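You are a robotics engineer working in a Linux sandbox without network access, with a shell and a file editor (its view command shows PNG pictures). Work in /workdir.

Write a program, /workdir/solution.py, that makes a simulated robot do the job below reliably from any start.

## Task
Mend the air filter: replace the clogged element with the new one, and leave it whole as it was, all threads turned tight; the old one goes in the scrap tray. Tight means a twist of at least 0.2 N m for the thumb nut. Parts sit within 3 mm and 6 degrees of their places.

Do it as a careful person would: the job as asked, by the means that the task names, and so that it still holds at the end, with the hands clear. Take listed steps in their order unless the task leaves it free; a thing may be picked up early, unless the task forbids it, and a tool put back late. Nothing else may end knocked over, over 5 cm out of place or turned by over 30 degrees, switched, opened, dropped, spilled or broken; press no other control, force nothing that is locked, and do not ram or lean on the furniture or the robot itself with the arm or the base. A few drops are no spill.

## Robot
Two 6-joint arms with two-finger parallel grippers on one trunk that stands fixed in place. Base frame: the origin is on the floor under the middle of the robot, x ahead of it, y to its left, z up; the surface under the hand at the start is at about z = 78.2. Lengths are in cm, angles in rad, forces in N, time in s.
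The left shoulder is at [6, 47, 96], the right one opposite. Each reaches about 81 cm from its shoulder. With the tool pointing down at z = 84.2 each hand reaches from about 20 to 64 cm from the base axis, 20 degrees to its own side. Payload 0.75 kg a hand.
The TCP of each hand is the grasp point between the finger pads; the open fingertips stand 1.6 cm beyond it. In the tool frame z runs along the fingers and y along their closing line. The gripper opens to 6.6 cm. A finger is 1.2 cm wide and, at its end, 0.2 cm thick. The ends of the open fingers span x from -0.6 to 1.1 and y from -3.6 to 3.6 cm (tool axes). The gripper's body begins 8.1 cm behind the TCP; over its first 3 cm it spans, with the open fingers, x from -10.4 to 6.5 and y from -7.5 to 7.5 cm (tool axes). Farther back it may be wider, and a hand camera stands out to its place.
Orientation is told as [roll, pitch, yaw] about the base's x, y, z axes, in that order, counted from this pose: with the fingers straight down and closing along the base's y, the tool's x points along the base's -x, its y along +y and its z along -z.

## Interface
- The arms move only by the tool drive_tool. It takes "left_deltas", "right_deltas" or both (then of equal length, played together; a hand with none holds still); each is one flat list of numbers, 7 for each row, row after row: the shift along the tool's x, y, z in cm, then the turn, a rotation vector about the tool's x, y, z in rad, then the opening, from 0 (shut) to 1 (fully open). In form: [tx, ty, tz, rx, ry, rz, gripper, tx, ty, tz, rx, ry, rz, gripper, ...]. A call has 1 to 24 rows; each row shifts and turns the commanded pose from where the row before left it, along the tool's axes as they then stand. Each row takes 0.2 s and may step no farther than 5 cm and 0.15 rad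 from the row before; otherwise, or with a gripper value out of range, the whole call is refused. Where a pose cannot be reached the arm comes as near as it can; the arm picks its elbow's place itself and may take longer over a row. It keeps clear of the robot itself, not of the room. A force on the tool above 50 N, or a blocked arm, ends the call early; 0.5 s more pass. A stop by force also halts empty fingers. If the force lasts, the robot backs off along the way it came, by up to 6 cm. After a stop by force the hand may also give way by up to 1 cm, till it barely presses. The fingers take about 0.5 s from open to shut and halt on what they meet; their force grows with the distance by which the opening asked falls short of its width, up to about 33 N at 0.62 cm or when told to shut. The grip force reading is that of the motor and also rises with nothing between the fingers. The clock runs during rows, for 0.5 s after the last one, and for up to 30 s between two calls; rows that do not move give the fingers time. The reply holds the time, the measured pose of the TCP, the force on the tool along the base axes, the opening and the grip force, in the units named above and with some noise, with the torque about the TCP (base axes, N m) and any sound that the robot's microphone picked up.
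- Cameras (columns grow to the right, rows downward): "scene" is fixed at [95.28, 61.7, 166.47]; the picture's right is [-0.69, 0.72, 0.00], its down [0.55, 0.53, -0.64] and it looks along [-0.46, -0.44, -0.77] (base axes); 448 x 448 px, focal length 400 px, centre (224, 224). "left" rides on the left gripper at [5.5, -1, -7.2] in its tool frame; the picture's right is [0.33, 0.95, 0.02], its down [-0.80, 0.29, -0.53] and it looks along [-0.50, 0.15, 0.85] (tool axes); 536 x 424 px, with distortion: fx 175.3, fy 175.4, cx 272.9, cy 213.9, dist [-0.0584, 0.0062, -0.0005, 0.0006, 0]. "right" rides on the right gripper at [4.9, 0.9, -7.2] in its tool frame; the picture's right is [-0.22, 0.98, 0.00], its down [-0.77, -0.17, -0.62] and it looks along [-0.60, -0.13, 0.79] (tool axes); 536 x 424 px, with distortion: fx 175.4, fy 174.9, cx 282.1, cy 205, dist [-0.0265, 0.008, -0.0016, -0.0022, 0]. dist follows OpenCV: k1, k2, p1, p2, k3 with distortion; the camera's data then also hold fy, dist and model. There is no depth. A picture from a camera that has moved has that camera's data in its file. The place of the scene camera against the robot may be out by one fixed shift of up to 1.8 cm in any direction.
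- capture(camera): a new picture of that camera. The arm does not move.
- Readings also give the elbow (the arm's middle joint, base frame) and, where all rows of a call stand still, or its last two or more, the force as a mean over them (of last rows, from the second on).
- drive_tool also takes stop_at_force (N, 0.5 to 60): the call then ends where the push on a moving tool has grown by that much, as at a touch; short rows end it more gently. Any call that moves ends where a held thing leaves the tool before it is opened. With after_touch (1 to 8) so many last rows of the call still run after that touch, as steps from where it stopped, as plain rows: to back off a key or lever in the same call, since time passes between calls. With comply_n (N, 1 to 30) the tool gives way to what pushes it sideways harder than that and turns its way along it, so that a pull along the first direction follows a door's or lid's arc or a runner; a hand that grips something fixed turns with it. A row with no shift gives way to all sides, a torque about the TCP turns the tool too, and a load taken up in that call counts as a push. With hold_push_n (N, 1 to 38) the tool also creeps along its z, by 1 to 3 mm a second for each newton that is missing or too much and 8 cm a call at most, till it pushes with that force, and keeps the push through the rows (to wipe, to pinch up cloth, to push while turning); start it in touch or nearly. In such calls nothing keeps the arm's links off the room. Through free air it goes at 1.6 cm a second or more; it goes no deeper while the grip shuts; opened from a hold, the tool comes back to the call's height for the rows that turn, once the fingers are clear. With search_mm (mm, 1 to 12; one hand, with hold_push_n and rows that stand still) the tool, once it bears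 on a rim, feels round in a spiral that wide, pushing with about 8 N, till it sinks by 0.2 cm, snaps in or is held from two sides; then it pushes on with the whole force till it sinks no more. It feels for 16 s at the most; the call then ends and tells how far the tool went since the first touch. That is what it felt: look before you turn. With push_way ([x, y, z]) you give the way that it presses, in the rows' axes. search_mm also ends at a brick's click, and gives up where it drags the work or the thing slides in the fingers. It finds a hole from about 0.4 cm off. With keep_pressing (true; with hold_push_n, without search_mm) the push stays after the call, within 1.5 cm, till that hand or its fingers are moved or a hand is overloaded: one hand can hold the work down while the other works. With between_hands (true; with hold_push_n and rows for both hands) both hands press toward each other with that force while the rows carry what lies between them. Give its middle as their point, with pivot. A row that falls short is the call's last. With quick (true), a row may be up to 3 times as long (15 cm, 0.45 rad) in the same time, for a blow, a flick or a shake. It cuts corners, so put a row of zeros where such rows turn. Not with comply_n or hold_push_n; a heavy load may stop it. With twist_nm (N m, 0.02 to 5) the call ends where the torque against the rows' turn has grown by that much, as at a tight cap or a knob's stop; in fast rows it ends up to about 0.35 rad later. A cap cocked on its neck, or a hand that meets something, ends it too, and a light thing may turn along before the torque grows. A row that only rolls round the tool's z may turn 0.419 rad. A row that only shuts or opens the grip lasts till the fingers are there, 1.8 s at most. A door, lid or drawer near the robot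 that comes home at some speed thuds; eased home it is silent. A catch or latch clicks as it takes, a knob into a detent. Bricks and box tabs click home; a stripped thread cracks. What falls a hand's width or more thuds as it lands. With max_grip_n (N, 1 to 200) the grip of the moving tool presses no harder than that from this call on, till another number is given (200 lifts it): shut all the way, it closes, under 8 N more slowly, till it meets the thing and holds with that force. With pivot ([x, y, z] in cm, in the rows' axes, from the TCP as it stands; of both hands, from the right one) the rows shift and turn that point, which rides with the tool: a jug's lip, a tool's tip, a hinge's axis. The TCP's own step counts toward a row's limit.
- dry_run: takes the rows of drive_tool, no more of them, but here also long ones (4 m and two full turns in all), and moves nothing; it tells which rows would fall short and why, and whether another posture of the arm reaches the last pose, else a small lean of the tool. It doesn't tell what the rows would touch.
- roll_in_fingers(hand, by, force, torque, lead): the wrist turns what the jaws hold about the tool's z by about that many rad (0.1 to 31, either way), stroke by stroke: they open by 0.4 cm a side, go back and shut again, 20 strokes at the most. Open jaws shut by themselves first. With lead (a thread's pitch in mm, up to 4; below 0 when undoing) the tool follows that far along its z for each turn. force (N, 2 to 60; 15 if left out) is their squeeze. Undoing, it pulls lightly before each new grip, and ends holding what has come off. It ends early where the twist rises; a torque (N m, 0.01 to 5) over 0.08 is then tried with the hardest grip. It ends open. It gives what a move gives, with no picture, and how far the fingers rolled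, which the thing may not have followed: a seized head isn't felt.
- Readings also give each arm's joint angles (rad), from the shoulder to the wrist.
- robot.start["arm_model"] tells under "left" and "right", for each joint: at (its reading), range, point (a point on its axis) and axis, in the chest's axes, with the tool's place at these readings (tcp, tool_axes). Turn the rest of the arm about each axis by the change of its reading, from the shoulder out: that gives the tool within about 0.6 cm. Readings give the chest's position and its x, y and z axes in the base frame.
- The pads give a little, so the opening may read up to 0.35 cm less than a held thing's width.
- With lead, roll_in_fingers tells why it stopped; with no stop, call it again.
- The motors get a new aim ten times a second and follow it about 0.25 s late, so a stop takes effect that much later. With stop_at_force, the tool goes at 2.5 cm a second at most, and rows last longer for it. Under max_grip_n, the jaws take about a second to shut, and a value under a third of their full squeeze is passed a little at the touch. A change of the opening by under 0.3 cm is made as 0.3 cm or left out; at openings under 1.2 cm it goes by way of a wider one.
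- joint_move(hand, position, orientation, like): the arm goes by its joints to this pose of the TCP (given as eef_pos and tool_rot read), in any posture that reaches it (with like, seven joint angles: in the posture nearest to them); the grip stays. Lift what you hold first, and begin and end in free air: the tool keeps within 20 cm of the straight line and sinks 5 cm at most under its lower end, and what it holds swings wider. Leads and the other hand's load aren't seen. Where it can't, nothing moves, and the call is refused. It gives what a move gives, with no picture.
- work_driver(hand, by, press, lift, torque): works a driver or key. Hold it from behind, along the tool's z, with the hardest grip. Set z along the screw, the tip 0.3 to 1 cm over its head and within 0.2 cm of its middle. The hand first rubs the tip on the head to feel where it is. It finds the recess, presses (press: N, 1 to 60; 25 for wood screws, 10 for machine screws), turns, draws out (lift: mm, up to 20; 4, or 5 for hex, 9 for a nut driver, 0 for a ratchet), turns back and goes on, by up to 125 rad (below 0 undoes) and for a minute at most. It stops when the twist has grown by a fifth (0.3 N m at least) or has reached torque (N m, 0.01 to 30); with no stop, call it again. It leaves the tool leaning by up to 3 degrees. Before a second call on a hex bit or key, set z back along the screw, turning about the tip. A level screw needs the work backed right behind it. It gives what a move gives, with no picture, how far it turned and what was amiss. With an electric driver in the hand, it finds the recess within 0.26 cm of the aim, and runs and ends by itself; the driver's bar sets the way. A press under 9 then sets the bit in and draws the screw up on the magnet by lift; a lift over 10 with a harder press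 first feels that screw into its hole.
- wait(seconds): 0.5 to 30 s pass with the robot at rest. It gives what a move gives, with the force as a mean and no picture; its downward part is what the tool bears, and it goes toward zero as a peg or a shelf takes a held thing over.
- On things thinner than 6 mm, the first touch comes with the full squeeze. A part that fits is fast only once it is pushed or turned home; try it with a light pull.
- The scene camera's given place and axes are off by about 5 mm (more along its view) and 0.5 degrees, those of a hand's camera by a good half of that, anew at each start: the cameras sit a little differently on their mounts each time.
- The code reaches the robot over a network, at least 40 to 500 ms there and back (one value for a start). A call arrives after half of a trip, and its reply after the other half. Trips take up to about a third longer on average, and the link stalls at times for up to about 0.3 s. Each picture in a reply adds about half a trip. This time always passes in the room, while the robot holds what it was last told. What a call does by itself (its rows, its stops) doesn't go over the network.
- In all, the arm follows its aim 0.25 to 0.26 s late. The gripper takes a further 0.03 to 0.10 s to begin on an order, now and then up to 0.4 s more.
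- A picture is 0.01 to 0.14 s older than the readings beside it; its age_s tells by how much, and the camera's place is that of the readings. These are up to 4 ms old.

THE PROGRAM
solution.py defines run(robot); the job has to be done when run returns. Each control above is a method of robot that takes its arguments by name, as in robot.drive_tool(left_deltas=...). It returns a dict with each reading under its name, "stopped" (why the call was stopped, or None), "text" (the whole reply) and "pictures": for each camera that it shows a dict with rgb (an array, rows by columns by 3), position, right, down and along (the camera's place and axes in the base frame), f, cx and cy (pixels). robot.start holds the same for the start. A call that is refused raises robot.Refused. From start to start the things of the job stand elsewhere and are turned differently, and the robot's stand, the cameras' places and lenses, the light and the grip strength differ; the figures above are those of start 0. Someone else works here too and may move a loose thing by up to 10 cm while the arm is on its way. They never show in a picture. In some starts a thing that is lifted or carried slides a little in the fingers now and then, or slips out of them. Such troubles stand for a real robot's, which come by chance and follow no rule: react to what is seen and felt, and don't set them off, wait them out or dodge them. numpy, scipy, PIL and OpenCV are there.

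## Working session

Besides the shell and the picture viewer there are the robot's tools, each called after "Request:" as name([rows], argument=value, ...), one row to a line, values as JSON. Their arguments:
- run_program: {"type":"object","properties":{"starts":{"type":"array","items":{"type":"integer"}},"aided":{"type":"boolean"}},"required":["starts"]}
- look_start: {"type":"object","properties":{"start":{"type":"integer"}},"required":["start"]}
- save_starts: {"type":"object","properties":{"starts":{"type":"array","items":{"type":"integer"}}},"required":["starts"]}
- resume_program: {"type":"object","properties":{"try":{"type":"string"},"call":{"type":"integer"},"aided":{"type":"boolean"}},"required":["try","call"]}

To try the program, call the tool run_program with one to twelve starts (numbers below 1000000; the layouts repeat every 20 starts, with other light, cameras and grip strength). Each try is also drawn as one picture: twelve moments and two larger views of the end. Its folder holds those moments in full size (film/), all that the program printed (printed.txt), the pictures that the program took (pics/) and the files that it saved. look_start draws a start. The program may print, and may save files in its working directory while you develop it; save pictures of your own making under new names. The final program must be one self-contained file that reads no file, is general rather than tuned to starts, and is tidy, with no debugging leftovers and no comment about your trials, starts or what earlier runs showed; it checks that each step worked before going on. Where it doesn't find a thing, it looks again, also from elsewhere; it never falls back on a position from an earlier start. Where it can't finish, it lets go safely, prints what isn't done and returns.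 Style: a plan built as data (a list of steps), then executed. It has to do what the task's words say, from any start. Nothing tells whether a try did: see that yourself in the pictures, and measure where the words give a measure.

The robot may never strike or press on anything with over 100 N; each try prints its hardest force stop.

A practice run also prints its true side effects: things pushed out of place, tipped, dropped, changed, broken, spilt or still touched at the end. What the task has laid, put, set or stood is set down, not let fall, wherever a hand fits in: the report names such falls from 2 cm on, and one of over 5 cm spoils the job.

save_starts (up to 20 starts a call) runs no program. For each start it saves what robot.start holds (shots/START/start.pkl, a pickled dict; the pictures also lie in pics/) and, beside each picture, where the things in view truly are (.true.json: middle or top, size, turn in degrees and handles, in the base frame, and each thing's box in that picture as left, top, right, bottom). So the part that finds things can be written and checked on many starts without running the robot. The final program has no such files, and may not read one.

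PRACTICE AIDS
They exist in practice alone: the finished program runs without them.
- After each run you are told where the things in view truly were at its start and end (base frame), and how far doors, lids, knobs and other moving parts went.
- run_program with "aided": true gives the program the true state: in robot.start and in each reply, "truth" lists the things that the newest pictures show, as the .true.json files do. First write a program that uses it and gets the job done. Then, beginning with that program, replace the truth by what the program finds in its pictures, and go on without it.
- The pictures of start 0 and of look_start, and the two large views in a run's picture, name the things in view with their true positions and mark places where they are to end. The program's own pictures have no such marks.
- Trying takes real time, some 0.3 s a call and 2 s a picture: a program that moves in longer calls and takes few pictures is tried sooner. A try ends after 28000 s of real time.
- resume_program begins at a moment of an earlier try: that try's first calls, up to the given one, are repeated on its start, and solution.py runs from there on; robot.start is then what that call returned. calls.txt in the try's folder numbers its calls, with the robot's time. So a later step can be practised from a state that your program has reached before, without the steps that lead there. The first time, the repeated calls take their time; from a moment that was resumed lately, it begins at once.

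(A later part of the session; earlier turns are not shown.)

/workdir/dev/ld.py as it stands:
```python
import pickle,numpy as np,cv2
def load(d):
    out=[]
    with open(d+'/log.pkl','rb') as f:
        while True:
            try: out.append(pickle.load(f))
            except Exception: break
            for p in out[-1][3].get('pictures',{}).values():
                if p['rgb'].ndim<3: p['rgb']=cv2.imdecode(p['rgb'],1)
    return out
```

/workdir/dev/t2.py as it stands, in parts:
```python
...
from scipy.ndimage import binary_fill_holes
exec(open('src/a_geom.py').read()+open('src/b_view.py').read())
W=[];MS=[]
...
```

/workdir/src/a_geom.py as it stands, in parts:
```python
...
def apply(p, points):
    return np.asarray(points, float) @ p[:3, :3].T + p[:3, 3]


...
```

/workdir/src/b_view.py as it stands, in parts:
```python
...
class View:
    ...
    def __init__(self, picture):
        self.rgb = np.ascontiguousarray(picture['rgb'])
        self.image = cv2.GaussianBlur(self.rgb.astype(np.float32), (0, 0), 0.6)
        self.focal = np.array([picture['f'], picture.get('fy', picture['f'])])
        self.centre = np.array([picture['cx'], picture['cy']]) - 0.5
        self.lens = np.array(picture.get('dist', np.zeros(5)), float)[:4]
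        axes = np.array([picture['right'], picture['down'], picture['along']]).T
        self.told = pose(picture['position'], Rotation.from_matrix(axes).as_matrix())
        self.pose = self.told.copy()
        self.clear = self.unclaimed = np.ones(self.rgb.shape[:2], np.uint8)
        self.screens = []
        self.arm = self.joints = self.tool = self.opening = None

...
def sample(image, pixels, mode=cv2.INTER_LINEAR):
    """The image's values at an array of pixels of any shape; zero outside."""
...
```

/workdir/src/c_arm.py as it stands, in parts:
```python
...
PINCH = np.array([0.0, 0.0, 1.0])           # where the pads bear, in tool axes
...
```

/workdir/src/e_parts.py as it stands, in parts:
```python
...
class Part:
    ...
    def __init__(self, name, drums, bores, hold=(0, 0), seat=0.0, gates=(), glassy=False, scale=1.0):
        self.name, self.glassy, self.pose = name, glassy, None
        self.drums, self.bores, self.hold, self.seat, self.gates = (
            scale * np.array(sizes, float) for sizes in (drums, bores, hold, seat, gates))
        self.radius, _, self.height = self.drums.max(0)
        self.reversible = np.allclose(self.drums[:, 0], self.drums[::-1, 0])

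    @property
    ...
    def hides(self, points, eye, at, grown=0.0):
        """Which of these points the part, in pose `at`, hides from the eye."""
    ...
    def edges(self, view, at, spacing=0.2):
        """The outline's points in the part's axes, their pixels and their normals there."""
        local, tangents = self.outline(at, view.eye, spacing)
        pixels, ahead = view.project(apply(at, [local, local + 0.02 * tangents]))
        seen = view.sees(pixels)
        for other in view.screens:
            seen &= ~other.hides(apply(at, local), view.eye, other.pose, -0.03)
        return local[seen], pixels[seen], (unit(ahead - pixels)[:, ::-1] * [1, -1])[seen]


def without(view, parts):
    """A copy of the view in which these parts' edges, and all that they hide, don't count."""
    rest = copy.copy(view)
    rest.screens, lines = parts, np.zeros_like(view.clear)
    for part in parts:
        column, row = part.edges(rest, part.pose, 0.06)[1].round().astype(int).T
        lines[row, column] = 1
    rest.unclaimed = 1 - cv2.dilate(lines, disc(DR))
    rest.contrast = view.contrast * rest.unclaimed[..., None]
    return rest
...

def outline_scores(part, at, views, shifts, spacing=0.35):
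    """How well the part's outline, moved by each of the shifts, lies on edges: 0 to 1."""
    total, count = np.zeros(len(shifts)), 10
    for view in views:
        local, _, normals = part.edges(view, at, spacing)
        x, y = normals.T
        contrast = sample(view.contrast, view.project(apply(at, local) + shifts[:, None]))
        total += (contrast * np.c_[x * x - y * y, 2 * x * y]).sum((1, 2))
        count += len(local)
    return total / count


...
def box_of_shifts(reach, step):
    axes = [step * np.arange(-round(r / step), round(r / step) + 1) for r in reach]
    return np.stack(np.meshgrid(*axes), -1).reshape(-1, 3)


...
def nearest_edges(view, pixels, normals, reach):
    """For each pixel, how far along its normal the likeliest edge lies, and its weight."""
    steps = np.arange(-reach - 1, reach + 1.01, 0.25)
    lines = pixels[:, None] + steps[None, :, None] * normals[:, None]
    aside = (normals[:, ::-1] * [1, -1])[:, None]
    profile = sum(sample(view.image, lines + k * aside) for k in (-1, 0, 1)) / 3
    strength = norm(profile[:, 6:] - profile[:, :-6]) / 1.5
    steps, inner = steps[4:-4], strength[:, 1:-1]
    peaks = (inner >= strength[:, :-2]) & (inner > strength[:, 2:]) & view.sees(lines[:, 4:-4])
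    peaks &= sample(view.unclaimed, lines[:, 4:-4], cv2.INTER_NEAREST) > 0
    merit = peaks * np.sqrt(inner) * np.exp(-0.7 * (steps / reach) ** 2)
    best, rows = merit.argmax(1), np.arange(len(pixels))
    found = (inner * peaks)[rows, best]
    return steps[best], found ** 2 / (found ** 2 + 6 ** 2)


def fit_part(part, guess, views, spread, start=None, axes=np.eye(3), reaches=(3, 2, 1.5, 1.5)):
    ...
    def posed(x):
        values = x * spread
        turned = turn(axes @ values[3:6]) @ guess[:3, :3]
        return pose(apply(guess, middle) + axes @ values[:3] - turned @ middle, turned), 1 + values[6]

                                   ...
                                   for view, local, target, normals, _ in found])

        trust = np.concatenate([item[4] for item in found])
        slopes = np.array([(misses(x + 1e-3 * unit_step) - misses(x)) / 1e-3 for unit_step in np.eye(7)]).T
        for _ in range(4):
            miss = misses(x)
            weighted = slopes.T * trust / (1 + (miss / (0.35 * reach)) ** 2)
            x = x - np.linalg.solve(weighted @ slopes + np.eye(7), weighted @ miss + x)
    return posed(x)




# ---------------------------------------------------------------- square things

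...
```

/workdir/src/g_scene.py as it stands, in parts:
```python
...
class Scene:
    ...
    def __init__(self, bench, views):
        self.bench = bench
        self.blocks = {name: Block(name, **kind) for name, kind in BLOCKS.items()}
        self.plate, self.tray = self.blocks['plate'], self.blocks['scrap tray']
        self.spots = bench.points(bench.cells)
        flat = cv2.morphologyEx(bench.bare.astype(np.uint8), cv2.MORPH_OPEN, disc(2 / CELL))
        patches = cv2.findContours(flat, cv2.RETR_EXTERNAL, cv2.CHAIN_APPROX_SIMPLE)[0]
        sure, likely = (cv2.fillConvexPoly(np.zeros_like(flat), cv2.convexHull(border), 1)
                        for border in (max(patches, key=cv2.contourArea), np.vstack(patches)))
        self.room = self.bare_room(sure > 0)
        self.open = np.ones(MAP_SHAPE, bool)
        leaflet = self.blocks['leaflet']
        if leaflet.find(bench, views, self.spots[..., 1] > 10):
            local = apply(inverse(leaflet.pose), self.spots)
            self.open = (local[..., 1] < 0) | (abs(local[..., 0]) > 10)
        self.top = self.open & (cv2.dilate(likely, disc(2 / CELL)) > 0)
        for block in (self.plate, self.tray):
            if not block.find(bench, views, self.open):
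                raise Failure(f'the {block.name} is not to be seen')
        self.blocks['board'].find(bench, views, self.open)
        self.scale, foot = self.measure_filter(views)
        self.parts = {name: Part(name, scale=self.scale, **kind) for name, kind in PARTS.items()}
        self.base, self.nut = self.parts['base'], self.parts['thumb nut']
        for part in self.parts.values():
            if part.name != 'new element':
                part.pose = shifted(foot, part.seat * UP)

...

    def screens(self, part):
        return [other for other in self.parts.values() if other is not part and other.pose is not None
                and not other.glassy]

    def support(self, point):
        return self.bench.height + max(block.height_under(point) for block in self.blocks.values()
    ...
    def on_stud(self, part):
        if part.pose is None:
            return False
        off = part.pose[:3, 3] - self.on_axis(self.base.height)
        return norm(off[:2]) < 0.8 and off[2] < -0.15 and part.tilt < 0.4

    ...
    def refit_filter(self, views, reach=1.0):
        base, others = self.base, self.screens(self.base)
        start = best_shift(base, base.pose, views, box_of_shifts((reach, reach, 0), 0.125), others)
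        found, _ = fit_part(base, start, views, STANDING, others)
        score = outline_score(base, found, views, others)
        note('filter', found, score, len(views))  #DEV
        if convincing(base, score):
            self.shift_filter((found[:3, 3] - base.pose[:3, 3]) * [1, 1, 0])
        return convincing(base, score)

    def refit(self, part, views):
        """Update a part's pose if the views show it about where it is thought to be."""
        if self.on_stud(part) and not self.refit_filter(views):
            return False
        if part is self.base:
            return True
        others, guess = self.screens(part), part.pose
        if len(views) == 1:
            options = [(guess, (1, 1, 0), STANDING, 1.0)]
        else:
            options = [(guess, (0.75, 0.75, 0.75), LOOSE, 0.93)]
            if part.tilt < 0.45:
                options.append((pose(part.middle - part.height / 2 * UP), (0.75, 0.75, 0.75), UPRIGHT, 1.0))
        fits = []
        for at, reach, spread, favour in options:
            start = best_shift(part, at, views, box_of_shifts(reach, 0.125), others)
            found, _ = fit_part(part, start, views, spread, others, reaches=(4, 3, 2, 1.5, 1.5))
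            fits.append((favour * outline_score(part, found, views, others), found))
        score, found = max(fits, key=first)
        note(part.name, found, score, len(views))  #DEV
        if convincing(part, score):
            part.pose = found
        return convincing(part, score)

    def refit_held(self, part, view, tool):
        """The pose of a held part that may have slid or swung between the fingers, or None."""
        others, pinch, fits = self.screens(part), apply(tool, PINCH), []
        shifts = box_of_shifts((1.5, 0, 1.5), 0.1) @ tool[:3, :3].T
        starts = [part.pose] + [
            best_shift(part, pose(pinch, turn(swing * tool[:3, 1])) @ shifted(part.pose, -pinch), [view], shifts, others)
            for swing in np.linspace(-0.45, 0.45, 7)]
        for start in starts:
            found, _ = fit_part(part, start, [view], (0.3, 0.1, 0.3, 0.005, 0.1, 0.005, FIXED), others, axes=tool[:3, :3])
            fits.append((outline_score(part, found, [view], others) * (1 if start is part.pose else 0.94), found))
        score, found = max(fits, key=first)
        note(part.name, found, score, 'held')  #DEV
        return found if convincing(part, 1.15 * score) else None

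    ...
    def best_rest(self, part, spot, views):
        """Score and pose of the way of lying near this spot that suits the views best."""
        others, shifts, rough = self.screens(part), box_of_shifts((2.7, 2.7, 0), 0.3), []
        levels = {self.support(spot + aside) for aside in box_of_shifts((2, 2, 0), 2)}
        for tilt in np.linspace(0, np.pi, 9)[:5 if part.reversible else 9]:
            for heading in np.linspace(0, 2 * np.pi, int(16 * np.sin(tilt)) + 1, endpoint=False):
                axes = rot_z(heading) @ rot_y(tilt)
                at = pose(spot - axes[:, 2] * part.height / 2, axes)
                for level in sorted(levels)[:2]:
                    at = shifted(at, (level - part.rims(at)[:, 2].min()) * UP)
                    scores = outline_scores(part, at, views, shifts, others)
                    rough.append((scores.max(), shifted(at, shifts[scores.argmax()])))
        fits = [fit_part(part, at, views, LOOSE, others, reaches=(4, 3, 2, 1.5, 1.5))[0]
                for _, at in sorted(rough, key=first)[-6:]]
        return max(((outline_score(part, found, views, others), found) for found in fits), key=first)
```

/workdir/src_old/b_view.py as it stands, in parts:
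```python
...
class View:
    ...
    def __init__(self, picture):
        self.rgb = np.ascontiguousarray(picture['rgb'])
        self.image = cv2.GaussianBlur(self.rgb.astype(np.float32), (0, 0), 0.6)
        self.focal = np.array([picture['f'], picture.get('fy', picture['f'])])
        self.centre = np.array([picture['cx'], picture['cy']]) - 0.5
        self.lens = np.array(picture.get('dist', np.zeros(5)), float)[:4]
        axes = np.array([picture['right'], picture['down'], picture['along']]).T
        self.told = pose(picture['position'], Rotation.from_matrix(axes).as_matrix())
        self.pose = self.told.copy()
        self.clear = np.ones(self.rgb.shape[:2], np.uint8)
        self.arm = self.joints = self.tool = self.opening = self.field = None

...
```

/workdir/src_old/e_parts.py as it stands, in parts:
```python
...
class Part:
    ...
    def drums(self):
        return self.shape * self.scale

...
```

```bash
cd /workdir && cat src/h_plan.py src/i_hand.py
```

```text
# ---------------------------------------------------------------- choosing poses and paths

BODY = np.array([(x, y, z) for x in np.linspace(-10.4, 6.5, 7) for y in np.linspace(-7.5, 7.5, 6) for z in (-8.1, -13)]
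                + [(x, y, -6.5) for x in (4, 6.5) for y in (-2, 2)])
FINGER_EDGES = np.array([(x + wider * share, y + thicker * share, TIP - 6 * share)
                         for share in (0, 0.2, 0.4, 0.7, 1.0) for x, wider in ((-0.6, -1.3), (0.7, 2.0))
                         for y, thicker in ((0, 0.4), (0.3, 2.0))])
ARM_RADIUS = 4.0
TRAVEL_HEIGHT = 15.0                        # of fingertips and load: above the filter


def lean_of(tool):
    return angle_between(tool[:3, 2], -UP)


class Planner:
    """Rates and picks poses of the hands; a cost is infinite where a pose can't be taken."""

    def __init__(self, scene):
        self.scene = scene

    def clearances(self, arm, q, opening, ignore=(), load=np.zeros((0, 3))):
        """For the bench and each thing, its distances from the fingers with their load and from the arm."""
        elbow, wrist, tool = arm.chain(q + arm.joint_errors(q))
        fingers = FINGER_EDGES + [0, opening / 2, 0]
        fine = np.vstack([fingers, fingers * [1, -1, 1], load])
        links = np.linspace(wrist, elbow, 8)
        points = np.vstack([apply(tool, fine), apply(tool, BODY), links]) + arm.shift
        distances = np.array([points[:, 2] - self.scene.bench.height]
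                             + [thing.distance(points) for thing in self.scene.things() if thing not in ignore])
        distances[:, -len(links):] -= ARM_RADIUS
        return distances[:, :len(fine)].min(1), distances[:, len(fine):].min(1)

    def cost(self, arm, tool, rise=0.0, opening=FULL_OPENING, ignore=()):
        """The cost of coming straight down by `rise` to this pose."""
        strain = arm.strain(tool)
        if np.isfinite(strain):
            strain = max(strain, arm.strain(shifted(tool, rise * UP)))
        q = arm.joints_for(tool)
        if not np.isfinite(strain) or abs(q[5]) > MAX_SPIN - 0.2:
            return np.inf
        fingers, body = self.clearances(arm, q, opening, ignore)
        if fingers.min() < 0.1 or body.min() < 0.6:
            return np.inf
        return strain + np.maximum(1 - fingers[1:] / 1.5, 0).sum() + 2 * np.maximum(1 - body / 3, 0).sum()

    def rise(self, part, threaded):
        """How far a part is lifted to be free."""
        return self.scene.base.height - part.seat + 1.3 if threaded else max(part.height, 3.5) + 0.5

    @staticmethod
    def opening_for(part):
        return min(FULL_OPENING, 2 * part.hold[0] + 2.2)

    def grasps(self, arm, part):
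        """For each pitch of the hand against the part's axis: cost, tool pose, and the part in its axes."""
        axis, rise = part.pose[:3, 2], self.rise(part, self.scene.on_stud(part))
        frame = rot_z(np.arctan2(axis[1], axis[0])) @ rot_y(part.tilt)
        frames = [frame, frame @ rot_y(np.pi)] if part.reversible else [frame]
        tips = FINGER_EDGES[:4] + [0, part.hold[0], 0]
        floor = part.rims(part.pose)[:, 2].min() + 0.25
        for axes, pitch in itertools.product(frames, np.linspace(-np.pi, np.pi, 40, endpoint=False)):
            at, options = pose(part.middle - axes[:, 2] * part.height / 2, axes), []
            for heading in np.linspace(0, 2 * np.pi, 24, endpoint=False):
                hand = axes @ hand_axes(heading, pitch)
                tool = pose(apply(at, part.hold[1] * UP) - hand @ PINCH, hand)
                if lean_of(tool) < 1.15 and abs(hand[2, 1]) < 0.25:
                    lowest = apply(tool, np.vstack([tips, tips * [1, -1, 1]]))[:, 2].min()
                    short = max(0, floor - lowest)
                    tool = shifted(tool, short * UP)
                    cost = self.cost(arm, tool, rise, self.opening_for(part), [part])
                    options.append((cost + 3 * short + 4 * abs(hand[2, 1]) + lean_of(tool) ** 2, tool))
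            cost, tool = min(options, key=first, default=(np.inf, None))
            if np.isfinite(cost):
                yield cost, tool, inverse(tool) @ at

    def placement(self, arm, part, grip, spot, threaded=False, tilts=(0.0,)):
        """Cost and pose of the tool for setting a part, held with this grip, down on a spot."""
        best, rise, opening = (np.inf, None), self.rise(part, threaded), self.opening_for(part)
        pitch = np.arctan2(-grip[0, 2], -grip[2, 2])
        for tilt in tilts:
            lean = pitch - np.sign(pitch) * tilt
            if abs(lean) > 1.2 or 5 * tilt > best[0]:
                continue
            for heading in np.linspace(0, 2 * np.pi, 24, endpoint=False):
                tool = pose(axes=hand_axes(heading, lean))
                at = tool @ grip
                tool[:3, 3] = spot - np.r_[apply(at, part.height / 2 * UP)[:2], part.rims(at)[:, 2].min()]
                cost = self.cost(arm, shifted(tool, 0.2 * UP), rise, opening, [part]) + 5 * tilt + lean ** 2
                if tilt > 0.5 and np.isfinite(cost):
                    regrasp = pose(tool[:3, 3], hand_axes(heading, -0.8 * np.sign(pitch)))
                    cost += min(4, self.cost(arm, shifted(regrasp, UP), rise, opening, [part]))
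                best = min(best, (cost + 0.02 * abs(arm.joints_for(tool)[5]), tool), key=first)
        return best

    def free_spots(self, part, arms):
        """A few bare places with room for a part, handy for these arms and apart from the rest."""
        scene = self.scene
        spots = scene.spots[::8, ::8]
        room = scene.room[::8, ::8] - part.radius
        costs = 0.03 * norm(spots - scene.on_axis(0))
        for thing in scene.things():
            if isinstance(thing, Block):
                room = np.minimum(room, thing.distance(spots) - part.radius)
                costs += 0.2 * np.maximum(0, 0.4 * thing.boxes[:, 4].max() - thing.distance(spots))
            elif thing is not part:
                apart = norm((spots - thing.middle)[..., :2]) - thing.radius - part.radius
                room = np.minimum(room, apart - 1)
                costs += 0.15 * np.maximum(0, 4 + 0.3 * thing.height - apart)
        costs += np.where(room > 0.3, 0.5 * np.maximum(0, 2.5 - room), np.inf)
        for arm in arms:
            costs += 0.12 * np.maximum(0, norm((spots - arm.shoulder)[..., :2]) - 54)
        for _ in range(4):
            index = np.unravel_index(costs.argmin(), costs.shape)
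            if np.isfinite(costs[index]):
                yield costs[index], spots[index]
            costs[norm(spots - spots[index]) < 6] = np.inf

    def viewpoint(self, arm, point, distance, spin):
        """Cost and pose of the tool for pointing at a point from about this distance."""
        options = []
        for lean, farther, aside in itertools.product((0, 0.3, 0.6, 0.9, 1.15), (0, 4, 9), (0, -0.5, 0.5)):
            axes = hand_axes(arm.heading_to(point), lean, spin + aside)
            tool = pose(point - (distance + farther) * axes[:, 2], axes)
            cost = self.cost(arm, shifted(tool, -UP), 1.0)
            options.append((cost + lean + 0.12 * farther + 0.5 * abs(aside), tool))
        return min(options, key=first)

    @staticmethod
    def raised(arm, tool, height):
        """The pose lifted to at least this height, and drawn in or leant as far as that takes."""
        heading = rot_z(arm.heading_to(tool[:3, 3]))
        for back, lean in sorted(itertools.product(range(0, 24, 2), (0, 0.25, 0.5)), key=lambda o: o[0] + 40 * o[1]):
            above = nudged(tool, np.r_[max(0, height - tool[2, 3]) * UP - back * heading[:, 0], -lean * heading[:, 1]])
            if np.isfinite(arm.strain(above)):
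                return above
        return tool

    def route(self, arm, goal, ignore=(), load=np.zeros((0, 3))):
        """Poses to swing through to the goal: as low as keeps clear of everything."""
        start, routes = arm.pose, []
        below = -min((np.vstack([load, TIP * UP]) @ tool[2, :3]).min() for tool in (start, goal))
        near = norm((goal - start)[:2, 3]) < 6
        for more in (-99, 0, 4, 8, 12)[0 if near else 1:]:
            height = self.scene.bench.height + TRAVEL_HEIGHT + below + more
            poses = [self.raised(arm, tool, height) for tool in (start, goal) if tool[2, 3] < height - 0.5] + [goal]
            joints = [arm.joints] + [arm.joints_for(tool) for tool in poses]
            least = np.inf
            for a, b in zip(joints, joints[1:]):
                for q in np.linspace(a, b, int(norm((b - a) * [30, 30, 20, 10, 10, 6])) + 2):
                    least = min(least, np.min(self.clearances(arm, q, arm.opening, ignore, load)))
            routes.append((min(least, 2.0) - 0.1 * len(routes), poses))
            if least > 2:
                break
        return max(routes, key=first)[1]


# ---------------------------------------------------------------- handling

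SURVEY = [  # x, y toward the arm's side, z, lean and spin of the poses that map the bench
    (33, 22, 106, 0.25, 0.3), (44, 14, 106, 0.3, -0.9), (49, 10, 100, 0.5, 0.0),
    (44, 2, 101, 0.45, 1.0), (38, -4, 101, 0.4, -0.5), (33, 4, 101, 0.0, 1.9),
    (34, 10, 100, 0.0, 0.4), (34, 10, 100, 0.0, -1.6), (27, 14, 101, -0.35, 0.0)]
REST = (26, 38, 110)
CARRYING_GRIP = 14
GUARD = dict(speed=2.5, stop_at_force=25)


class Handler:
    """Looks at parts, and takes and puts them, with one arm at work and the other at rest."""

    def __init__(self, robot):
        self.robot = robot
        self.arms = [Arm(robot, 'left'), Arm(robot, 'right')]
        self.arm = self.scene = self.planner = None
        self.held = self.grip = None

    # moving
    @staticmethod
    def rest_pose(arm):
        point = np.multiply(REST, [1, arm.side, 1])
        return pose(point, hand_axes(arm.heading_to(point), 0.2))

    def use(self, arm):
        if self.arm not in (arm, None):
            self.travel(self.rest_pose(self.arm))
        self.arm = arm

    def travel(self, goal):
        load = ([self.held], self.held.rims(self.grip)) if self.held else ()
        for tool in self.planner.route(self.arm, goal, *load):
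            self.check(self.arm.swing_to(tool))

    def check(self, stopped):
        """After a move: the load is still there, and nothing was in the way."""
        part = self.held
        if part:
            part.pose = self.arm.pose @ self.grip
            if self.arm.opening < part.hold[0]:
                self.held = None
                self.scene.let_fall(part)
                raise Failure(f'the {part.name} slipped out of the fingers')
        if stopped:
            raise Failure(f'the {self.arm.name} arm stopped: {stopped}')

    # looking
    def tour(self):
        """Pictures of the whole bench."""
        views = []
        self.use(None)
        for arm in self.arms:
            arm.swing_to(self.rest_pose(arm))
        for arm in self.arms:
            for x, y, z, lean, spin in SURVEY:
                point = (x, arm.side * y, z)
                tool = pose(point, hand_axes(arm.heading_to(point), lean, -arm.side * spin))
                if np.isfinite(arm.strain(tool)):
                    arm.swing_to(tool)
                    arm.set_grip(FULL_OPENING)
                    views.append(arm.photo())
            arm.swing_to(self.rest_pose(arm))
        return views

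    def look(self, point, distance, spins=(-1.2, 1.2)):
        """Pictures of a point from several sides."""
        plans = {arm: [self.planner.viewpoint(arm, point, distance, spin) for spin in spins]
                 for arm in ([self.arm] if self.held else self.arms)}
        self.use(min(plans, key=lambda arm: np.mean([min(cost, 9) for cost, _ in plans[arm]]) - 2 * (arm is self.arm)))
        views = []
        for cost, tool in plans[self.arm][::1 if self.arm.joints[5] < 0 else -1]:
            if np.isfinite(cost):
                self.travel(tool)
                self.check(self.arm.set_grip(0 if self.held else FULL_OPENING))
                views.append(self.arm.photo())
                if self.held:
                    views[-1].mask(self.held.rims(self.held.pose))
        return views

    def inspect(self, part):
        """Look closely at where a part is thought to be; tells whether it is there."""
        top = self.scene.base if self.scene.on_stud(part) else part
        point = np.r_[part.middle[:2], top.rims(top.pose)[:, 2].max()]
        return self.scene.refit(part, self.look(point, 5))

    def find(self, part):
        """Look for a part where it was, then round about, then all over the bench."""
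        scene, last = self.scene, part.pose
        if last is not None and self.inspect(part):
            return
        wanted = [scene.base, part] if scene.on_stud(part) and part is not scene.base else [part]
        for wide in (False, True, True):
            if wide or last is None:
                views = self.tour()
            else:
                views = self.look(np.r_[last[:2, 3], scene.bench.height], 19, (-2.3, -0.8, 0.8, 2.3))
            for each in wanted:
                if scene.search(each, views) and part.pose is not None and self.inspect(part):
                    return
        raise DeadEnd(f'the {part.name} is nowhere to be seen')

    def watch_load(self):
        """Take a picture, and note from it how the load now sits in the fingers."""
        part, view, tool = self.held, self.arm.photo(), self.arm.pose
        part.pose = tool @ self.grip
        found = self.scene.refit_held(part, view, tool)
        if found is not None and (norm((found - part.pose)[:3, 3]) > 0.12 or norm((found - part.pose)[:3, 2]) > 0.07):
            note('regrip', inverse(part.pose) @ found)  #DEV
            part.pose, self.grip = found, inverse(tool) @ found
        return view

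    # taking
    def shut_on(self, part, force):
        self.check(self.arm.set_grip(0, max_grip_n=force))
        if not 2 * part.drums[:, 0].min() - 0.7 < self.arm.opening < 2 * part.radius + 0.4:
            raise Failure(f'the fingers missed the {part.name}')

    def approach(self, part, tool, rise):
        """Bring the open fingers round a part, making sure on the way that it is still there."""
        arm, before = self.arm, part.middle
        self.travel(shifted(tool, rise * UP))
        self.check(arm.set_grip(self.planner.opening_for(part)))
        if not self.scene.refit(part, [arm.photo()]):
            raise Failure(f'the {part.name} is not where it was')
        tool = shifted(tool, part.middle - before)
        arm.steer(PINCH, apply(tool, PINCH), 0.2)
        self.check(arm.move_by((tool[2, 3] + 1 - arm.pose[2, 3]) * UP, **GUARD))
        self.check(arm.reach(tool, **GUARD))
        if arm.pose[2, 3] > tool[2, 3] + 0.45:
            raise Failure(f'the fingers met something beside the {part.name}')
        arm.steer(PINCH, apply(tool, PINCH), 0.07)

    def take(self, part, tool):
        arm, rise = self.arm, self.planner.rise(part, self.scene.on_stud(part))
        self.approach(part, tool, rise)
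        self.shut_on(part, CARRYING_GRIP)
        self.scene.refit(part, [arm.photo()])
        if part.reversible and part.pose[:3, 2] @ (apply(tool, PINCH) - part.middle) < 0:
            part.pose = part.pose @ pose(part.height * UP, rot_y(np.pi))
        self.held, self.grip = part, inverse(arm.pose) @ part.pose
        self.check(arm.move_by(rise * UP, speed=4))
        self.watch_load()

    # putting
    def release(self, rise):
        part, arm = self.held, self.arm
        part.pose, self.held = arm.pose @ self.grip, None
        self.check(arm.set_grip(max(self.planner.opening_for(part), arm.opening + 1)))
        self.check(arm.move_by(rise * UP, speed=6))

    def set_down(self, tool):
        """Stand the load where it would be with the tool in this pose."""
        part, arm, rise = self.held, self.arm, self.planner.rise(self.held, False)
        at = tool @ self.grip
        level = part.rims(at)[:, 2].min()
        self.travel(shifted(tool, rise * UP))
        self.watch_load()
        self.check(arm.reach(self.tool_for(shifted(at, 1.2 * UP)), **GUARD))
        self.watch_load()
        for _ in range(2):
            self.check(arm.move_by((level - 0.3 - part.rims(part.pose)[:, 2].min()) * UP, **GUARD))
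            if part.rims(part.pose)[:, 2].min() < level + 0.2:
                break
        note('down', part.pose, part.rims(part.pose)[:, 2].min() - level)  #DEV
        self.release(rise)

    def tool_for(self, at):
        """The nearest pose of the tool that gives the load this place and axis."""
        tool = self.arm.pose
        axes = turn_onto((tool @ self.grip)[:3, 2], at[:3, 2]) @ tool[:3, :3]
        return pose(at[:3, 3] - axes @ self.grip[:3, 3], axes)

    def thread_on(self, tool, height):
        """Lower the load over the stud till it rests at this height."""
        part, arm, scene = self.held, self.arm, self.scene
        rise = self.planner.rise(part, True)
        self.travel(shifted(tool, rise * UP))
        if not scene.refit_filter([self.watch_load()]):
            raise Failure('the filter is not where it was')
        for gate in part.gates:
            self.pass_gate(gate)
        self.check(arm.reach(self.tool_for(pose(scene.on_axis(min(height + 0.8, gate - 0.55)))), **GUARD))
        self.watch_load()
        for _ in range(3):
            self.check(arm.move_by((scene.on_axis(height - 0.3) - part.pose[:3, 3]) * UP, **GUARD))
            if part.pose[2, 3] < scene.on_axis(height + 0.12)[2]:
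                break
            arm.steer(self.grip[:3, 3], scene.on_axis(0), 0.04)
        note('seated', part.pose, part.pose[2, 3] - scene.on_axis(height)[2])  #DEV
        self.release(rise)

    def pass_gate(self, gate):
        """Centre the load just above where it could catch, and feel round till it goes by."""
        part, arm, scene = self.held, self.arm, self.scene
        for count in range(14):
            self.check(arm.reach(self.tool_for(pose(scene.on_axis(gate + 0.4))), **GUARD))
            scene.refit_filter([self.watch_load()], 0.5)
            aside = 0.07 * np.sqrt(count) * rot_z(2.4 * count)[:, 0]
            bore = apply(self.grip, (scene.base.height - gate) * UP * part.glassy)
            arm.steer(bore, scene.on_axis(0) + aside, 0.03)
            self.check(arm.move_by((scene.on_axis(gate - 0.55) - (arm.pose @ self.grip)[:3, 3]) * UP, **GUARD))
            self.watch_load()
            note('gate', shifted(part.pose, -scene.on_axis(gate)), count)  #DEV
            if part.pose[2, 3] < scene.on_axis(gate - 0.28)[2]:
                return
            self.check(arm.move_by(1.8 * UP, speed=4))
        raise Failure(f'the {part.name} does not go over the stud')
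```

```bash
cd /workdir && cat src/j_job.py; echo ------; cat dev/tail.py; echo ------; cat dev/x1.py; echo -----; cat dev/off.py
```

```text
# ---------------------------------------------------------------- the job

ATTEMPTS = 10
STROKE = 2.65                               # the wrist rolls this far to either side


class Job(Handler):
    """The steps of the plan.  Each one is repeated until the pictures show that it worked."""

    def insist(self, part, attempt, done):
        """Try until done, looking for the part anew after each try and each mishap."""
        troubled = False
        for _ in range(ATTEMPTS):
            try:
                self.recover() if troubled else attempt()
                self.find(part)
                troubled = False
                if done():
                    return
            except (Failure, self.robot.Refused) as trouble:
                print(f'  {trouble}')
                troubled = True
        raise DeadEnd(f'too many tries with the {part.name}')

    def back_off(self):
        """Stop pressing, and go straight up as far as the arm allows."""
        arm = self.arm
        if arm:
            arm.move_by(np.zeros(3))
            if not self.held:
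                arm.set_grip(min(FULL_OPENING, arm.opening + 2.5))
            lowest = self.held.rims(arm.pose @ self.grip)[:, 2].min() if self.held else arm.pose[2, 3] - TIP
            rises = np.arange(1, self.scene.bench.height + TRAVEL_HEIGHT - lowest)
            arm.move_by(max([0] + [z for z in rises if np.isfinite(arm.strain(shifted(arm.aim, z * UP)))]) * UP, speed=4)
            self.check(None)

    def recover(self):
        self.back_off()
        self.find(self.scene.base)
        if self.held:
            self.deliver('bench')

    # steps
    def survey(self):
        """Calibrate the arms and find everything."""
        for last in (False, True):
            try:
                views = self.tour()
                for arm in self.arms:
                    mounts = np.array([inverse(view.tool) @ view.told for view in views if view.arm is arm])
                    arm.told_mount = pose(mounts[:, :3, 3].mean(0), Rotation.from_matrix(mounts[:, :3, :3]).mean().as_matrix())
                bench = Bench()
                bench.survey(views, self.arms)
                self.scene = Scene(bench, views)
                break
            except Failure as trouble:
                if last:
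                    raise DeadEnd(trouble)
        self.planner = Planner(self.scene)
        spare = self.scene.parts['new element']
        if not self.scene.search(spare, views):
            self.find(spare)

    def move(self, name, goal):
        """Carry a part to 'bench', 'scrap tray' or 'filter'."""
        part = self.scene.parts[name]

        def attempt():
            self.pick(part, goal)
            self.deliver(goal)

        self.insist(part, attempt, lambda: self.arrived(part, goal))

    def rest_height(self, part):
        return part.seat + THREAD * self.scene.scale * (part is self.scene.nut)

    def arrived(self, part, goal):
        scene = self.scene
        if goal == 'bench':
            return not scene.on_stud(part) and scene.base.distance(part.middle) > part.radius + 2 and part.tilt < 0.15
        if goal == 'scrap tray':
            self.find_tray()
            local = apply(inverse(scene.tray.pose), part.rims(part.pose))
            return (abs(local[:, :2]) < scene.tray.boxes[0, [1, 3]]).all() and local[:, 2].min() < 0.9
        off = part.pose[:3, 3] - scene.on_axis(self.rest_height(part))
        return norm(off[:2]) < 0.26 and off[2] < 0.22 and part.tilt < (0.2 if part is scene.nut else 0.09)

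    def deliveries(self, arm, part, grip, goal, spots):
        """Cost, tool pose and whether it is over the stud, for the goal or else a place on the way."""
        scene, planner = self.scene, self.planner
        if goal != 'bench':
            threaded = goal == 'filter'
            spot = scene.on_axis(self.rest_height(part)) if threaded else apply(scene.tray.pose, 0.4 * UP)
            cost, tool = planner.placement(arm, part, grip, spot, threaded, (0,) if threaded else (0, 0.25, np.pi / 2))
            if np.isfinite(cost):
                return cost, tool, threaded
        tilts = (0, 0.2, 0.4, 0.8, 1.15, np.pi / 2, 2.2) if part.height < 1.5 * part.radius else (0, 0.2, 0.4, np.pi / 2)
        best = (np.inf, None, False)
        for extra, spot in spots:
            cost, tool = planner.placement(arm, part, grip, spot, False, tilts)
            best = min(best, (cost + extra + 8 * (goal != 'bench'), tool, False), key=first)
        return best

    def spots_for(self, arm, part, goal):
        end = self.scene.tray if goal == 'scrap tray' else self.scene.base
        nearest = min(self.arms, key=lambda each: norm(each.shoulder - end.pose[:3, 3]))
        return list(self.planner.free_spots(part, {arm, nearest}))

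    def pick(self, part, goal):
        best = (np.inf, None, None)
        for arm in sorted(self.arms, key=lambda each: norm(each.shoulder - part.middle)):
            spots = self.spots_for(arm, part, goal)
            for cost, tool, grip in sorted(self.planner.grasps(arm, part), key=first):
                cost += 0.3 * (arm is not self.arm)
                if cost < best[0]:
                    best = min(best, (cost + self.deliveries(arm, part, grip, goal, spots)[0], arm, tool), key=first)
        _, arm, tool = best
        if arm is None:
            raise DeadEnd(f'no hand gets at the {part.name}')
        note('pick ' + arm.name, tool @ pose(axes=FINGERS_DOWN), best[0])  #DEV
        self.use(arm)
        self.take(part, tool)

    def deliver(self, goal):
        if goal == 'scrap tray':
            self.scene.tray.find(self.scene.bench, self.look(self.scene.tray.pose[:3, 3], 20), self.scene.open)
            note('tray', self.scene.tray.pose, self.scene.tray.score)  #DEV
        part = self.held
        cost, tool, threaded = self.deliveries(self.arm, part, self.grip, goal, self.spots_for(self.arm, part, goal))
        if not np.isfinite(cost):
            raise DeadEnd(f'there is no room for the {part.name}')
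        note('put', tool @ pose(axes=FINGERS_DOWN), cost)  #DEV
        self.thread_on(tool, self.rest_height(part)) if threaded else self.set_down(tool)

    def find_tray(self):
        scene = self.scene
        if not (scene.tray.find(scene.bench, self.look(scene.tray.pose[:3, 3], 19, (-2.1, 0, 2.1)), scene.open)
                or scene.tray.find(scene.bench, self.tour(), scene.open)):
            raise DeadEnd('the scrap tray is nowhere to be seen')
        note('tray', self.scene.tray.pose, self.scene.tray.score)  #DEV

    # the thumb nut
    def nut_tool(self, arm, spin=0.0, lean=0.0, shift=np.zeros(3)):
        nut = self.scene.nut
        pinch = np.r_[self.scene.on_axis(0)[:2], nut.pose[2, 3] + nut.hold[1]] + shift
        axes = hand_axes(arm.heading_to(pinch), lean, spin)
        return pose(pinch - axes @ PINCH, axes)

    def within_reach(self):
        """Take up the arm that can turn the nut, setting the filter a little nearer to it if need be."""
        scene, planner = self.scene, self.planner
        whole = [scene.plate] + [part for part in scene.parts.values() if scene.on_stud(part)]
        others = [thing for thing in scene.things() if thing not in whole]
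        sole = apply(scene.plate.pose, box_of_shifts((6.4, 4.8, 0), 1.6))
        options = []
        for arm, shift in itertools.product(self.arms, box_of_shifts((12, 12, 0), 0.75)):
            cost = 0.2 * norm(shift) + 0.25 * shift.any() + 3 * max(0, norm(shift) - 3.9)
            if np.isfinite(arm.strain(self.nut_tool(arm, shift=shift + 2.5 * UP))):
                room = min(np.min([thing.distance(sole + shift) for thing in others]), 1.5)
                cost += arm.strain(self.nut_tool(arm, shift=shift)) + 4 * (1.5 - room) * shift.any()
                options.append((cost, arm, shift))
        if not options:
            raise DeadEnd('the filter is out of reach')
        _, arm, shift = min(options, key=first)
        self.use(arm)
        if shift.any():
            note('shift', pose(shift))  #DEV
            tools = [self.nut_tool(arm, lean=lean) for lean in np.arange(0, 1, 0.1)]
            self.approach(scene.nut, min(tools, key=lambda tool: planner.cost(arm, tool, 3, 5, whole) + lean_of(tool)), 3)
            self.shut_on(scene.nut, 200)
            for step in (1.1 * UP, shift, -1.2 * UP):
                self.check(arm.move_by(step, speed=2.5))
            self.check(arm.set_grip(FULL_OPENING) or arm.move_by(3 * UP))
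            scene.shift_filter(shift)
            self.find(scene.nut)

    def stroke(self, way, press, twist):
        """Grip the nut, press the filter down by it, twist, and look how high it then stands."""
        arm, nut = self.arm, self.scene.nut
        tool = self.nut_tool(arm, -way * STROKE)
        if abs(arm.pose[2, 3] - tool[2, 3]) > 0.17:
            self.check(arm.reach(tool))
        arm.steer(PINCH, apply(tool, PINCH), 0.05)
        self.shut_on(nut, 200)
        self.check(arm.move_by(np.zeros(3), press=press))
        result = twist()
        self.check(arm.move_by(np.zeros(3)) or arm.set_grip(self.planner.opening_for(nut)))
        views = [arm.photo()]
        if abs(arm.joints[5] + way * STROKE) < 1:
            self.check(arm.roll_to(0))
            views.append(arm.photo())
        self.check(arm.roll_to(-way * STROKE))
        if not self.scene.refit(nut, views + [arm.photo()]):
            raise Failure('the thumb nut is not where it was')
        return result

    def unscrew(self):
        """Turn the nut till it has risen through its thread and rises no more."""
        scene, heights = self.scene, []

        def free():
            return len(heights) > 2 and heights[-1] > 0.7 * THREAD and heights[-1] - heights[-3] < 0.07

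        def attempt():
            self.within_reach()
            self.approach(scene.nut, self.nut_tool(self.arm, STROKE), 2.5)
            for count in range(14):
                self.stroke(-1, 18 if count == 0 else 4, lambda: self.check(self.arm.roll_to(-STROKE)))
                heights.append(scene.proud(scene.nut))
                note('proud', scene.nut.pose, heights[-1])  #DEV
                if free():
                    break
            self.check(self.arm.move_by(2 * UP))

        self.find(scene.nut)
        self.insist(scene.nut, attempt, free)

    def tighten(self):
        scene, twists = self.scene, [0]

        def attempt():
            self.within_reach()
            self.approach(scene.nut, self.nut_tool(self.arm, -STROKE), 2)
            for _ in range(14):
                if scene.proud(scene.nut) > 0.25:
                    self.stroke(1, 7, lambda: self.check(self.arm.roll_to(STROKE)))
                else:
                    twists.append(self.stroke(1, 18, self.twist_home))
                note('proud', scene.nut.pose, scene.proud(scene.nut))  #DEV
                if twists[-1]:
                    break
            self.check(self.arm.move_by(2.5 * UP))

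        self.insist(scene.nut, attempt, lambda: twists[-1])

    def twist_home(self):
        return bool(self.arm.roll_to(STROKE, 0.4, twist_nm=0.2))

    def withdraw(self):
        self.use(None)


PLAN = [
    ('find the filter, the new element and the tray', Job.survey),
    ('unscrew the thumb nut', Job.unscrew),
    ('lay the thumb nut aside', Job.move, 'thumb nut', 'bench'),
    ('lay the bowl aside', Job.move, 'bowl', 'bench'),
    ('lay the retainer aside', Job.move, 'retainer', 'bench'),
    ('put the clogged element in the scrap tray', Job.move, 'clogged element', 'scrap tray'),
    ('fit the new element', Job.move, 'new element', 'filter'),
    ('fit the retainer', Job.move, 'retainer', 'filter'),
    ('fit the bowl', Job.move, 'bowl', 'filter'),
    ('put the thumb nut on', Job.move, 'thumb nut', 'filter'),
    ('tighten the thumb nut', Job.tighten),
    ('take the hands clear', Job.withdraw),
]


def run(robot):
    job = Job(robot)
    for index, (what, step, *details) in enumerate(PLAN):
        print(what)
        try:
            step(job, *details)
        except (Failure, DeadEnd, robot.Refused) as trouble:
            print(f'Stopped: {trouble}. Not done: ' + '; '.join(entry[0] for entry in PLAN[index:]))
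            return
    print('The filter is mended.')
------

# ---- development only ----
import pickle as _pk, time as _tm, traceback as _tb, builtins as _bi
np.set_printoptions(precision=2,suppress=True,linewidth=200)
_L=[None];_out=open('notes.txt','w')
def _w(*a): _bi.print(*a,file=_out,flush=True)
def print(*a):
    _w('[%d t%.0f r%.0f]'%(_L[0]._n,_L[0].t,_tm.time()-_L[0].t0),*a)
    if str(a[0]).startswith((' ','Stop','The')): _bi.print(_L[0]._n,str(a[0])[:110])
_TN={'thumb nut':'thumb nut','bowl':'filter bowl','retainer':'element retainer','clogged element':'clogged element','new element':'new element','filter':'air filter base','tray':'scrap tray'}
def note(name,at,score=0,tag=''):
    t=_L[0].truth.get(_TN.get(name));x=''
    if t: x='| true %s z0 %.1f tilt %s yaw %s'%(t['centre'][:2],t['foot_top_z'][0],t['tilt'],t['yaw'])
    _w('    %d'%_L[0]._n,name,tag,at[:3,3],'tilt %.0f'%np.degrees(angle_between(at[:3,2],UP)),'%.2f'%score,x)
class _Log:
    def __init__(s, robot):
        s._r = robot; s.start = robot.start; s.Refused = robot.Refused;s.t=0;s.t0=_tm.time()
        s._f = open('log.pkl', 'wb'); s._n = 0; s.truth = {}
        s._put('start', {}, robot.start)
    def _put(s, name, kw, r):
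        for t in r.get('truth', []) or []: s.truth[t['name']] = t
        s.t=r.get('time_s',s.t)
        if name=='capture' and not _KEEP: r=dict(r,pictures={k:dict(v,rgb=cv2.imencode('.jpg',v['rgb'],[1,96])[1]) for k,v in r['pictures'].items()})
        _pk.dump((s._n, name, kw, r), s._f); s._f.flush()
    def __getattr__(s, name):
        fn = getattr(s._r, name)
        def call(**kw):
            s._n += 1
            try: r = fn(**kw)
            except s.Refused as e:
                s._put(name, kw, {'refused': str(e)}); _w('  REFUSED', s._n, name, e); raise
            s._put(name, kw, r)
            extra = [l for l in r.get('text', '').split('\n') if not l.startswith(('time_s', 'left_', 'right_', 'chest', 'taken', 'stops so far', 'left joints allow', 'right joints allow'))]
            if extra: _w('  [%d %s]' % (s._n, name), ' | '.join(extra))
            return r
        return call
_KEEP=False;_run=run;_J=[None];_init=Job.__init__
def _i(s,r): _init(s,r);_J[0]=s
Job.__init__=_i
def run(robot):
    _L[0]=_Log(robot)
    try: _run(_L[0])
    except Exception: _w(_tb.format_exc());_bi.print(_tb.format_exc()[-600:])
    j=_J[0]
    if j and j.scene:
        b=j.scene.bench
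        _pk.dump(dict(arms=[{k:getattr(a,k) for k in('offsets','shift','flex','mount','told_mount')} for a in j.arms],height=b.height,tones=b.tones.astype(np.float16),bare=b.bare,scale=j.scene.scale,poses={t.name:t.pose for t in j.scene.things()}),open('state.pkl','wb'))
------
def _th(s):
    a=s.arm;t0=a.twist;st=a.roll_to(STROKE,0.4,twist_nm=0.2);_w('   twist',t0,a.twist,a.joints[5],st)
    if not st: return False
    a.move_by(np.zeros(3),press=18)
    for d in [0]+[.015]*8+[.03]*5+[.1]*3:
        if d: a.roll_to(a.joints_for(a.aim)[5]+d)
        a.photo();T=_L[0].truth;_w('     %d q5 %.3f tw %.2f'%(_L[0]._n,a.joints[5],a.twist),a.reading[a.name+'_ft_force'],T['thumb nut']['yaw'],T['air filter base']['yaw'],a.opening,'%.2f'%a.pose[2,3])
    return True
Job.twist_home=_th
-----
import sys,glob,pickle,time,types
sys.path.insert(0,'/workdir/dev')
from ld import load
from PIL import Image
for f in sorted(glob.glob('/workdir/src/*.py')): exec(compile(open(f).read(),f,'exec'))
np.set_printoptions(precision=2,suppress=True,linewidth=200)
def replay(d):
    L=load(d);rb=types.SimpleNamespace(start=L[0][3]);arms={h:Arm(rb,h) for h in ('left','right')};views=[];T={}
    for n,name,kw,r in L:
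        for t in r.get('truth') or []: T[t['name']]=t
        if 'left_eef_pos' in r:
            for a in arms.values(): a.reading=r
        if name=='capture' and kw['camera']!='scene':
            rb.capture=lambda camera:r;v=arms[kw['camera']].photo();v.call=n;v.truth=dict(T);views.append(v)
    for a in arms.values():
        ms=[inverse(v.tool)@v.told for v in views if v.arm is a][:9]
        a.told_mount=pose(np.mean([m[:3,3] for m in ms],0),Rotation.from_matrix([m[:3,:3] for m in ms]).mean().as_matrix());a.robot=None;a.reading=None
    return list(arms.values()),views,T
def overlay(v,items,centre,half=45,z=4,gamma=.8):
    c=np.round(v.project(centre)).astype(int);M=np.array([[z,0,-(c[0]-half)*z+(z-1)/2],[0,z,-(c[1]-half)*z+(z-1)/2]],float);n=int(2*half*z)
    im=cv2.warpAffine((255*(v.rgb/255.)**gamma).astype(np.uint8),M,(n,n),flags=cv2.INTER_CUBIC)
    for k,(part,at,*o) in enumerate(items):
        for u in part.edges(v,at,*o)[1]:
            q=np.round(M@np.r_[u,1]).astype(int);im[max(0,q[1]):max(0,q[1]+2),max(0,q[0]):max(0,q[0]+2)]=[(0,255,0),(255,0,255),(0,255,255),(255,0,0)][k%4]
    return im
def sheet(ims,cols,out='/workdir/pics/a.png'):
    h=max(i.shape[0] for i in ims);w=max(i.shape[1] for i in ims);S=np.zeros((h*((len(ims)+cols-1)//cols),w*cols,3),np.uint8)
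    for k,i in enumerate(ims): S[h*(k//cols):h*(k//cols)+i.shape[0],w*(k%cols):w*(k%cols)+i.shape[1]]=i
    Image.fromarray(S).save(out)

def note(name,at,score=0,tag=''): print('   ',name,tag,at[:3,3],'tilt %.0f'%np.degrees(angle_between(at[:3,2],UP)),'%.2f'%score)
TN={'thumb nut':'thumb nut','bowl':'filter bowl','retainer':'element retainer','clogged element':'clogged element','new element':'new element'}
def restore(d):
    """scene, views by call, offset truth->my frame"""
    arms,views,T=replay(d);st=pickle.load(open(d+'/state.pkl','rb'));b=Bench();b.height=st['height'];b.tones=st['tones'].astype(np.float32);b.bare=st['bare']
    for a,k in zip(arms,st['arms']): a.__dict__.update(k)
    for v in views: v.arm.place_view(v)
    sc=Scene(b,views[:18]);t=views[17].truth.get('air filter base');off=None
    if t: off=sc.base.pose[:3,3]-np.r_[t['centre'][:2],t['foot_top_z'][0]]
    sc.final=st['poses'];sc.arms=arms
    return sc,{v.call:v for v in views},off
def true_pose(sc,v,name,off):
    t=v.truth[TN[name]];return pose(np.array(t['centre'])+off-sc.parts[name].height/2*UP)
```

```bash
cd /workdir && python - <<'E'
import re
def sub(f,a,b,c=1):
    s=open(f).read(); assert a in s,(f,a); open(f,'w').write(s.replace(a,b) if c==0 else s.replace(a,b,c))
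f='src/b_view.py'
sub(f,"self.clear = self.unclaimed = np.ones","self.clear = np.ones")
sub(f,"        self.screens = []\n","")
f='src/e_parts.py'
s=open(f).read();i=s.index('def without(');j=s.index('def outline_scores');open(f,'w').write(s[:i]+s[j:])
sub(f,"""        for other in view.screens:
            seen &= ~other.hides(apply(at, local), view.eye, other.pose, -0.03)
""","""        for other in self.screens:
            if other.pose is not None:
                seen &= ~other.hides(apply(at, local), view.eye, other.pose, -0.03)
""")
sub(f,"    peaks &= sample(view.unclaimed, lines[:, 4:-4], cv2.INTER_NEAREST) > 0\n","")
sub(f,"        self.radius, _, self.height = self.drums.max(0)\n","        self.radius, _, self.height = self.drums.max(0)\n        self.screens = []                   # the parts that may hide this one\n")
sub(f,"    return posed(x)\n\n\n\n\n","    return posed(x)\n\n\n")
f='src/g_scene.py'
sub(f,"""    def screens(self, part):
        return [other for other in self.parts.values() if other is not part and other.pose is not None
                and not other.glassy]

""","")
sub(f,"""        for part in self.parts.values():
            if part.name != 'new element':""","""        for part in self.parts.values():
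            part.screens = [other for other in self.parts.values() if other is not part and not other.glassy]
            if part.name != 'new element':""")
sub(f,"base, others = self.base, self.screens(self.base)","base = self.base")
sub(f,"others, guess = self.screens(part), part.pose","guess = part.pose")
sub(f,"others, pinch, fits = self.screens(part), apply(tool, PINCH), []","pinch, fits = apply(tool, PINCH), []")
sub(f,"others, shifts, rough = self.screens(part), box_of_shifts((2.7, 2.7, 0), 0.3), []","shifts, rough = box_of_shifts((2.7, 2.7, 0), 0.3), []")
sub(f,", others","",0)
sub(f,"        if part is self.base:\n            return True\n","        if part is self.base or part.glassy and self.on_stud(part) and len(views) == 1:\n            return True\n")
sub('dev/off.py',"for k,(part,at,*o) in enumerate(items):\n        for u in part.edges(v,at,*o)[1]:","for k,(part,at) in enumerate(items):\n        for u in part.edges(v,at)[1]:")
E
grep -n "others" src/*.py; ls runs runs/012*; cat dev/pc.py dev/ld.py
```

```text
src/j_job.py:155:        others = [thing for thing in scene.things() if thing not in whole]
src/j_job.py:161:                room = min(np.min([thing.distance(sole + shift) for thing in others]), 1.5)
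runs:
002_start17
003_start0
004_start0
004_start3
004_start7
005_start3
006_start17
007_start20
007_start21
007_start22
007_start23
007_start24
007_start25
007_start26
007_start27
007_start28
007_start29
008_start25
009_start25
010_start25
011_start25
012_start25
012_start27

runs/012_start25:
calls.txt
film
film.png
log.pkl
notes.txt
pics
printed.txt
solution.py
state.pkl

runs/012_start27:
calls.txt
film
film.png
log.pkl
notes.txt
pics
printed.txt
solution.py
state.pkl
from off import *
# pc.py run cols scale calls...
L={n:r for n,name,kw,r in load(sys.argv[1]) if name=='capture'};ims=[]
for n in map(int,sys.argv[4:]):
    n=min(k for k in L if k>=n);im=list(L[n]['pictures'].values())[0]['rgb'];im=cv2.resize(im,None,fx=float(sys.argv[3]),fy=float(sys.argv[3]),interpolation=cv2.INTER_AREA).copy();cv2.putText(im,str(n),(4,16),0,.5,(255,255,0));ims.append(im)
sheet(ims,int(sys.argv[2]))
import pickle,numpy as np,cv2
def load(d):
    out=[]
    with open(d+'/log.pkl','rb') as f:
        while True:
            try: out.append(pickle.load(f))
            except Exception: break
            for p in out[-1][3].get('pictures',{}).values():
                if p['rgb'].ndim<3: p['rgb']=cv2.imdecode(p['rgb'],1)
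    return out
```

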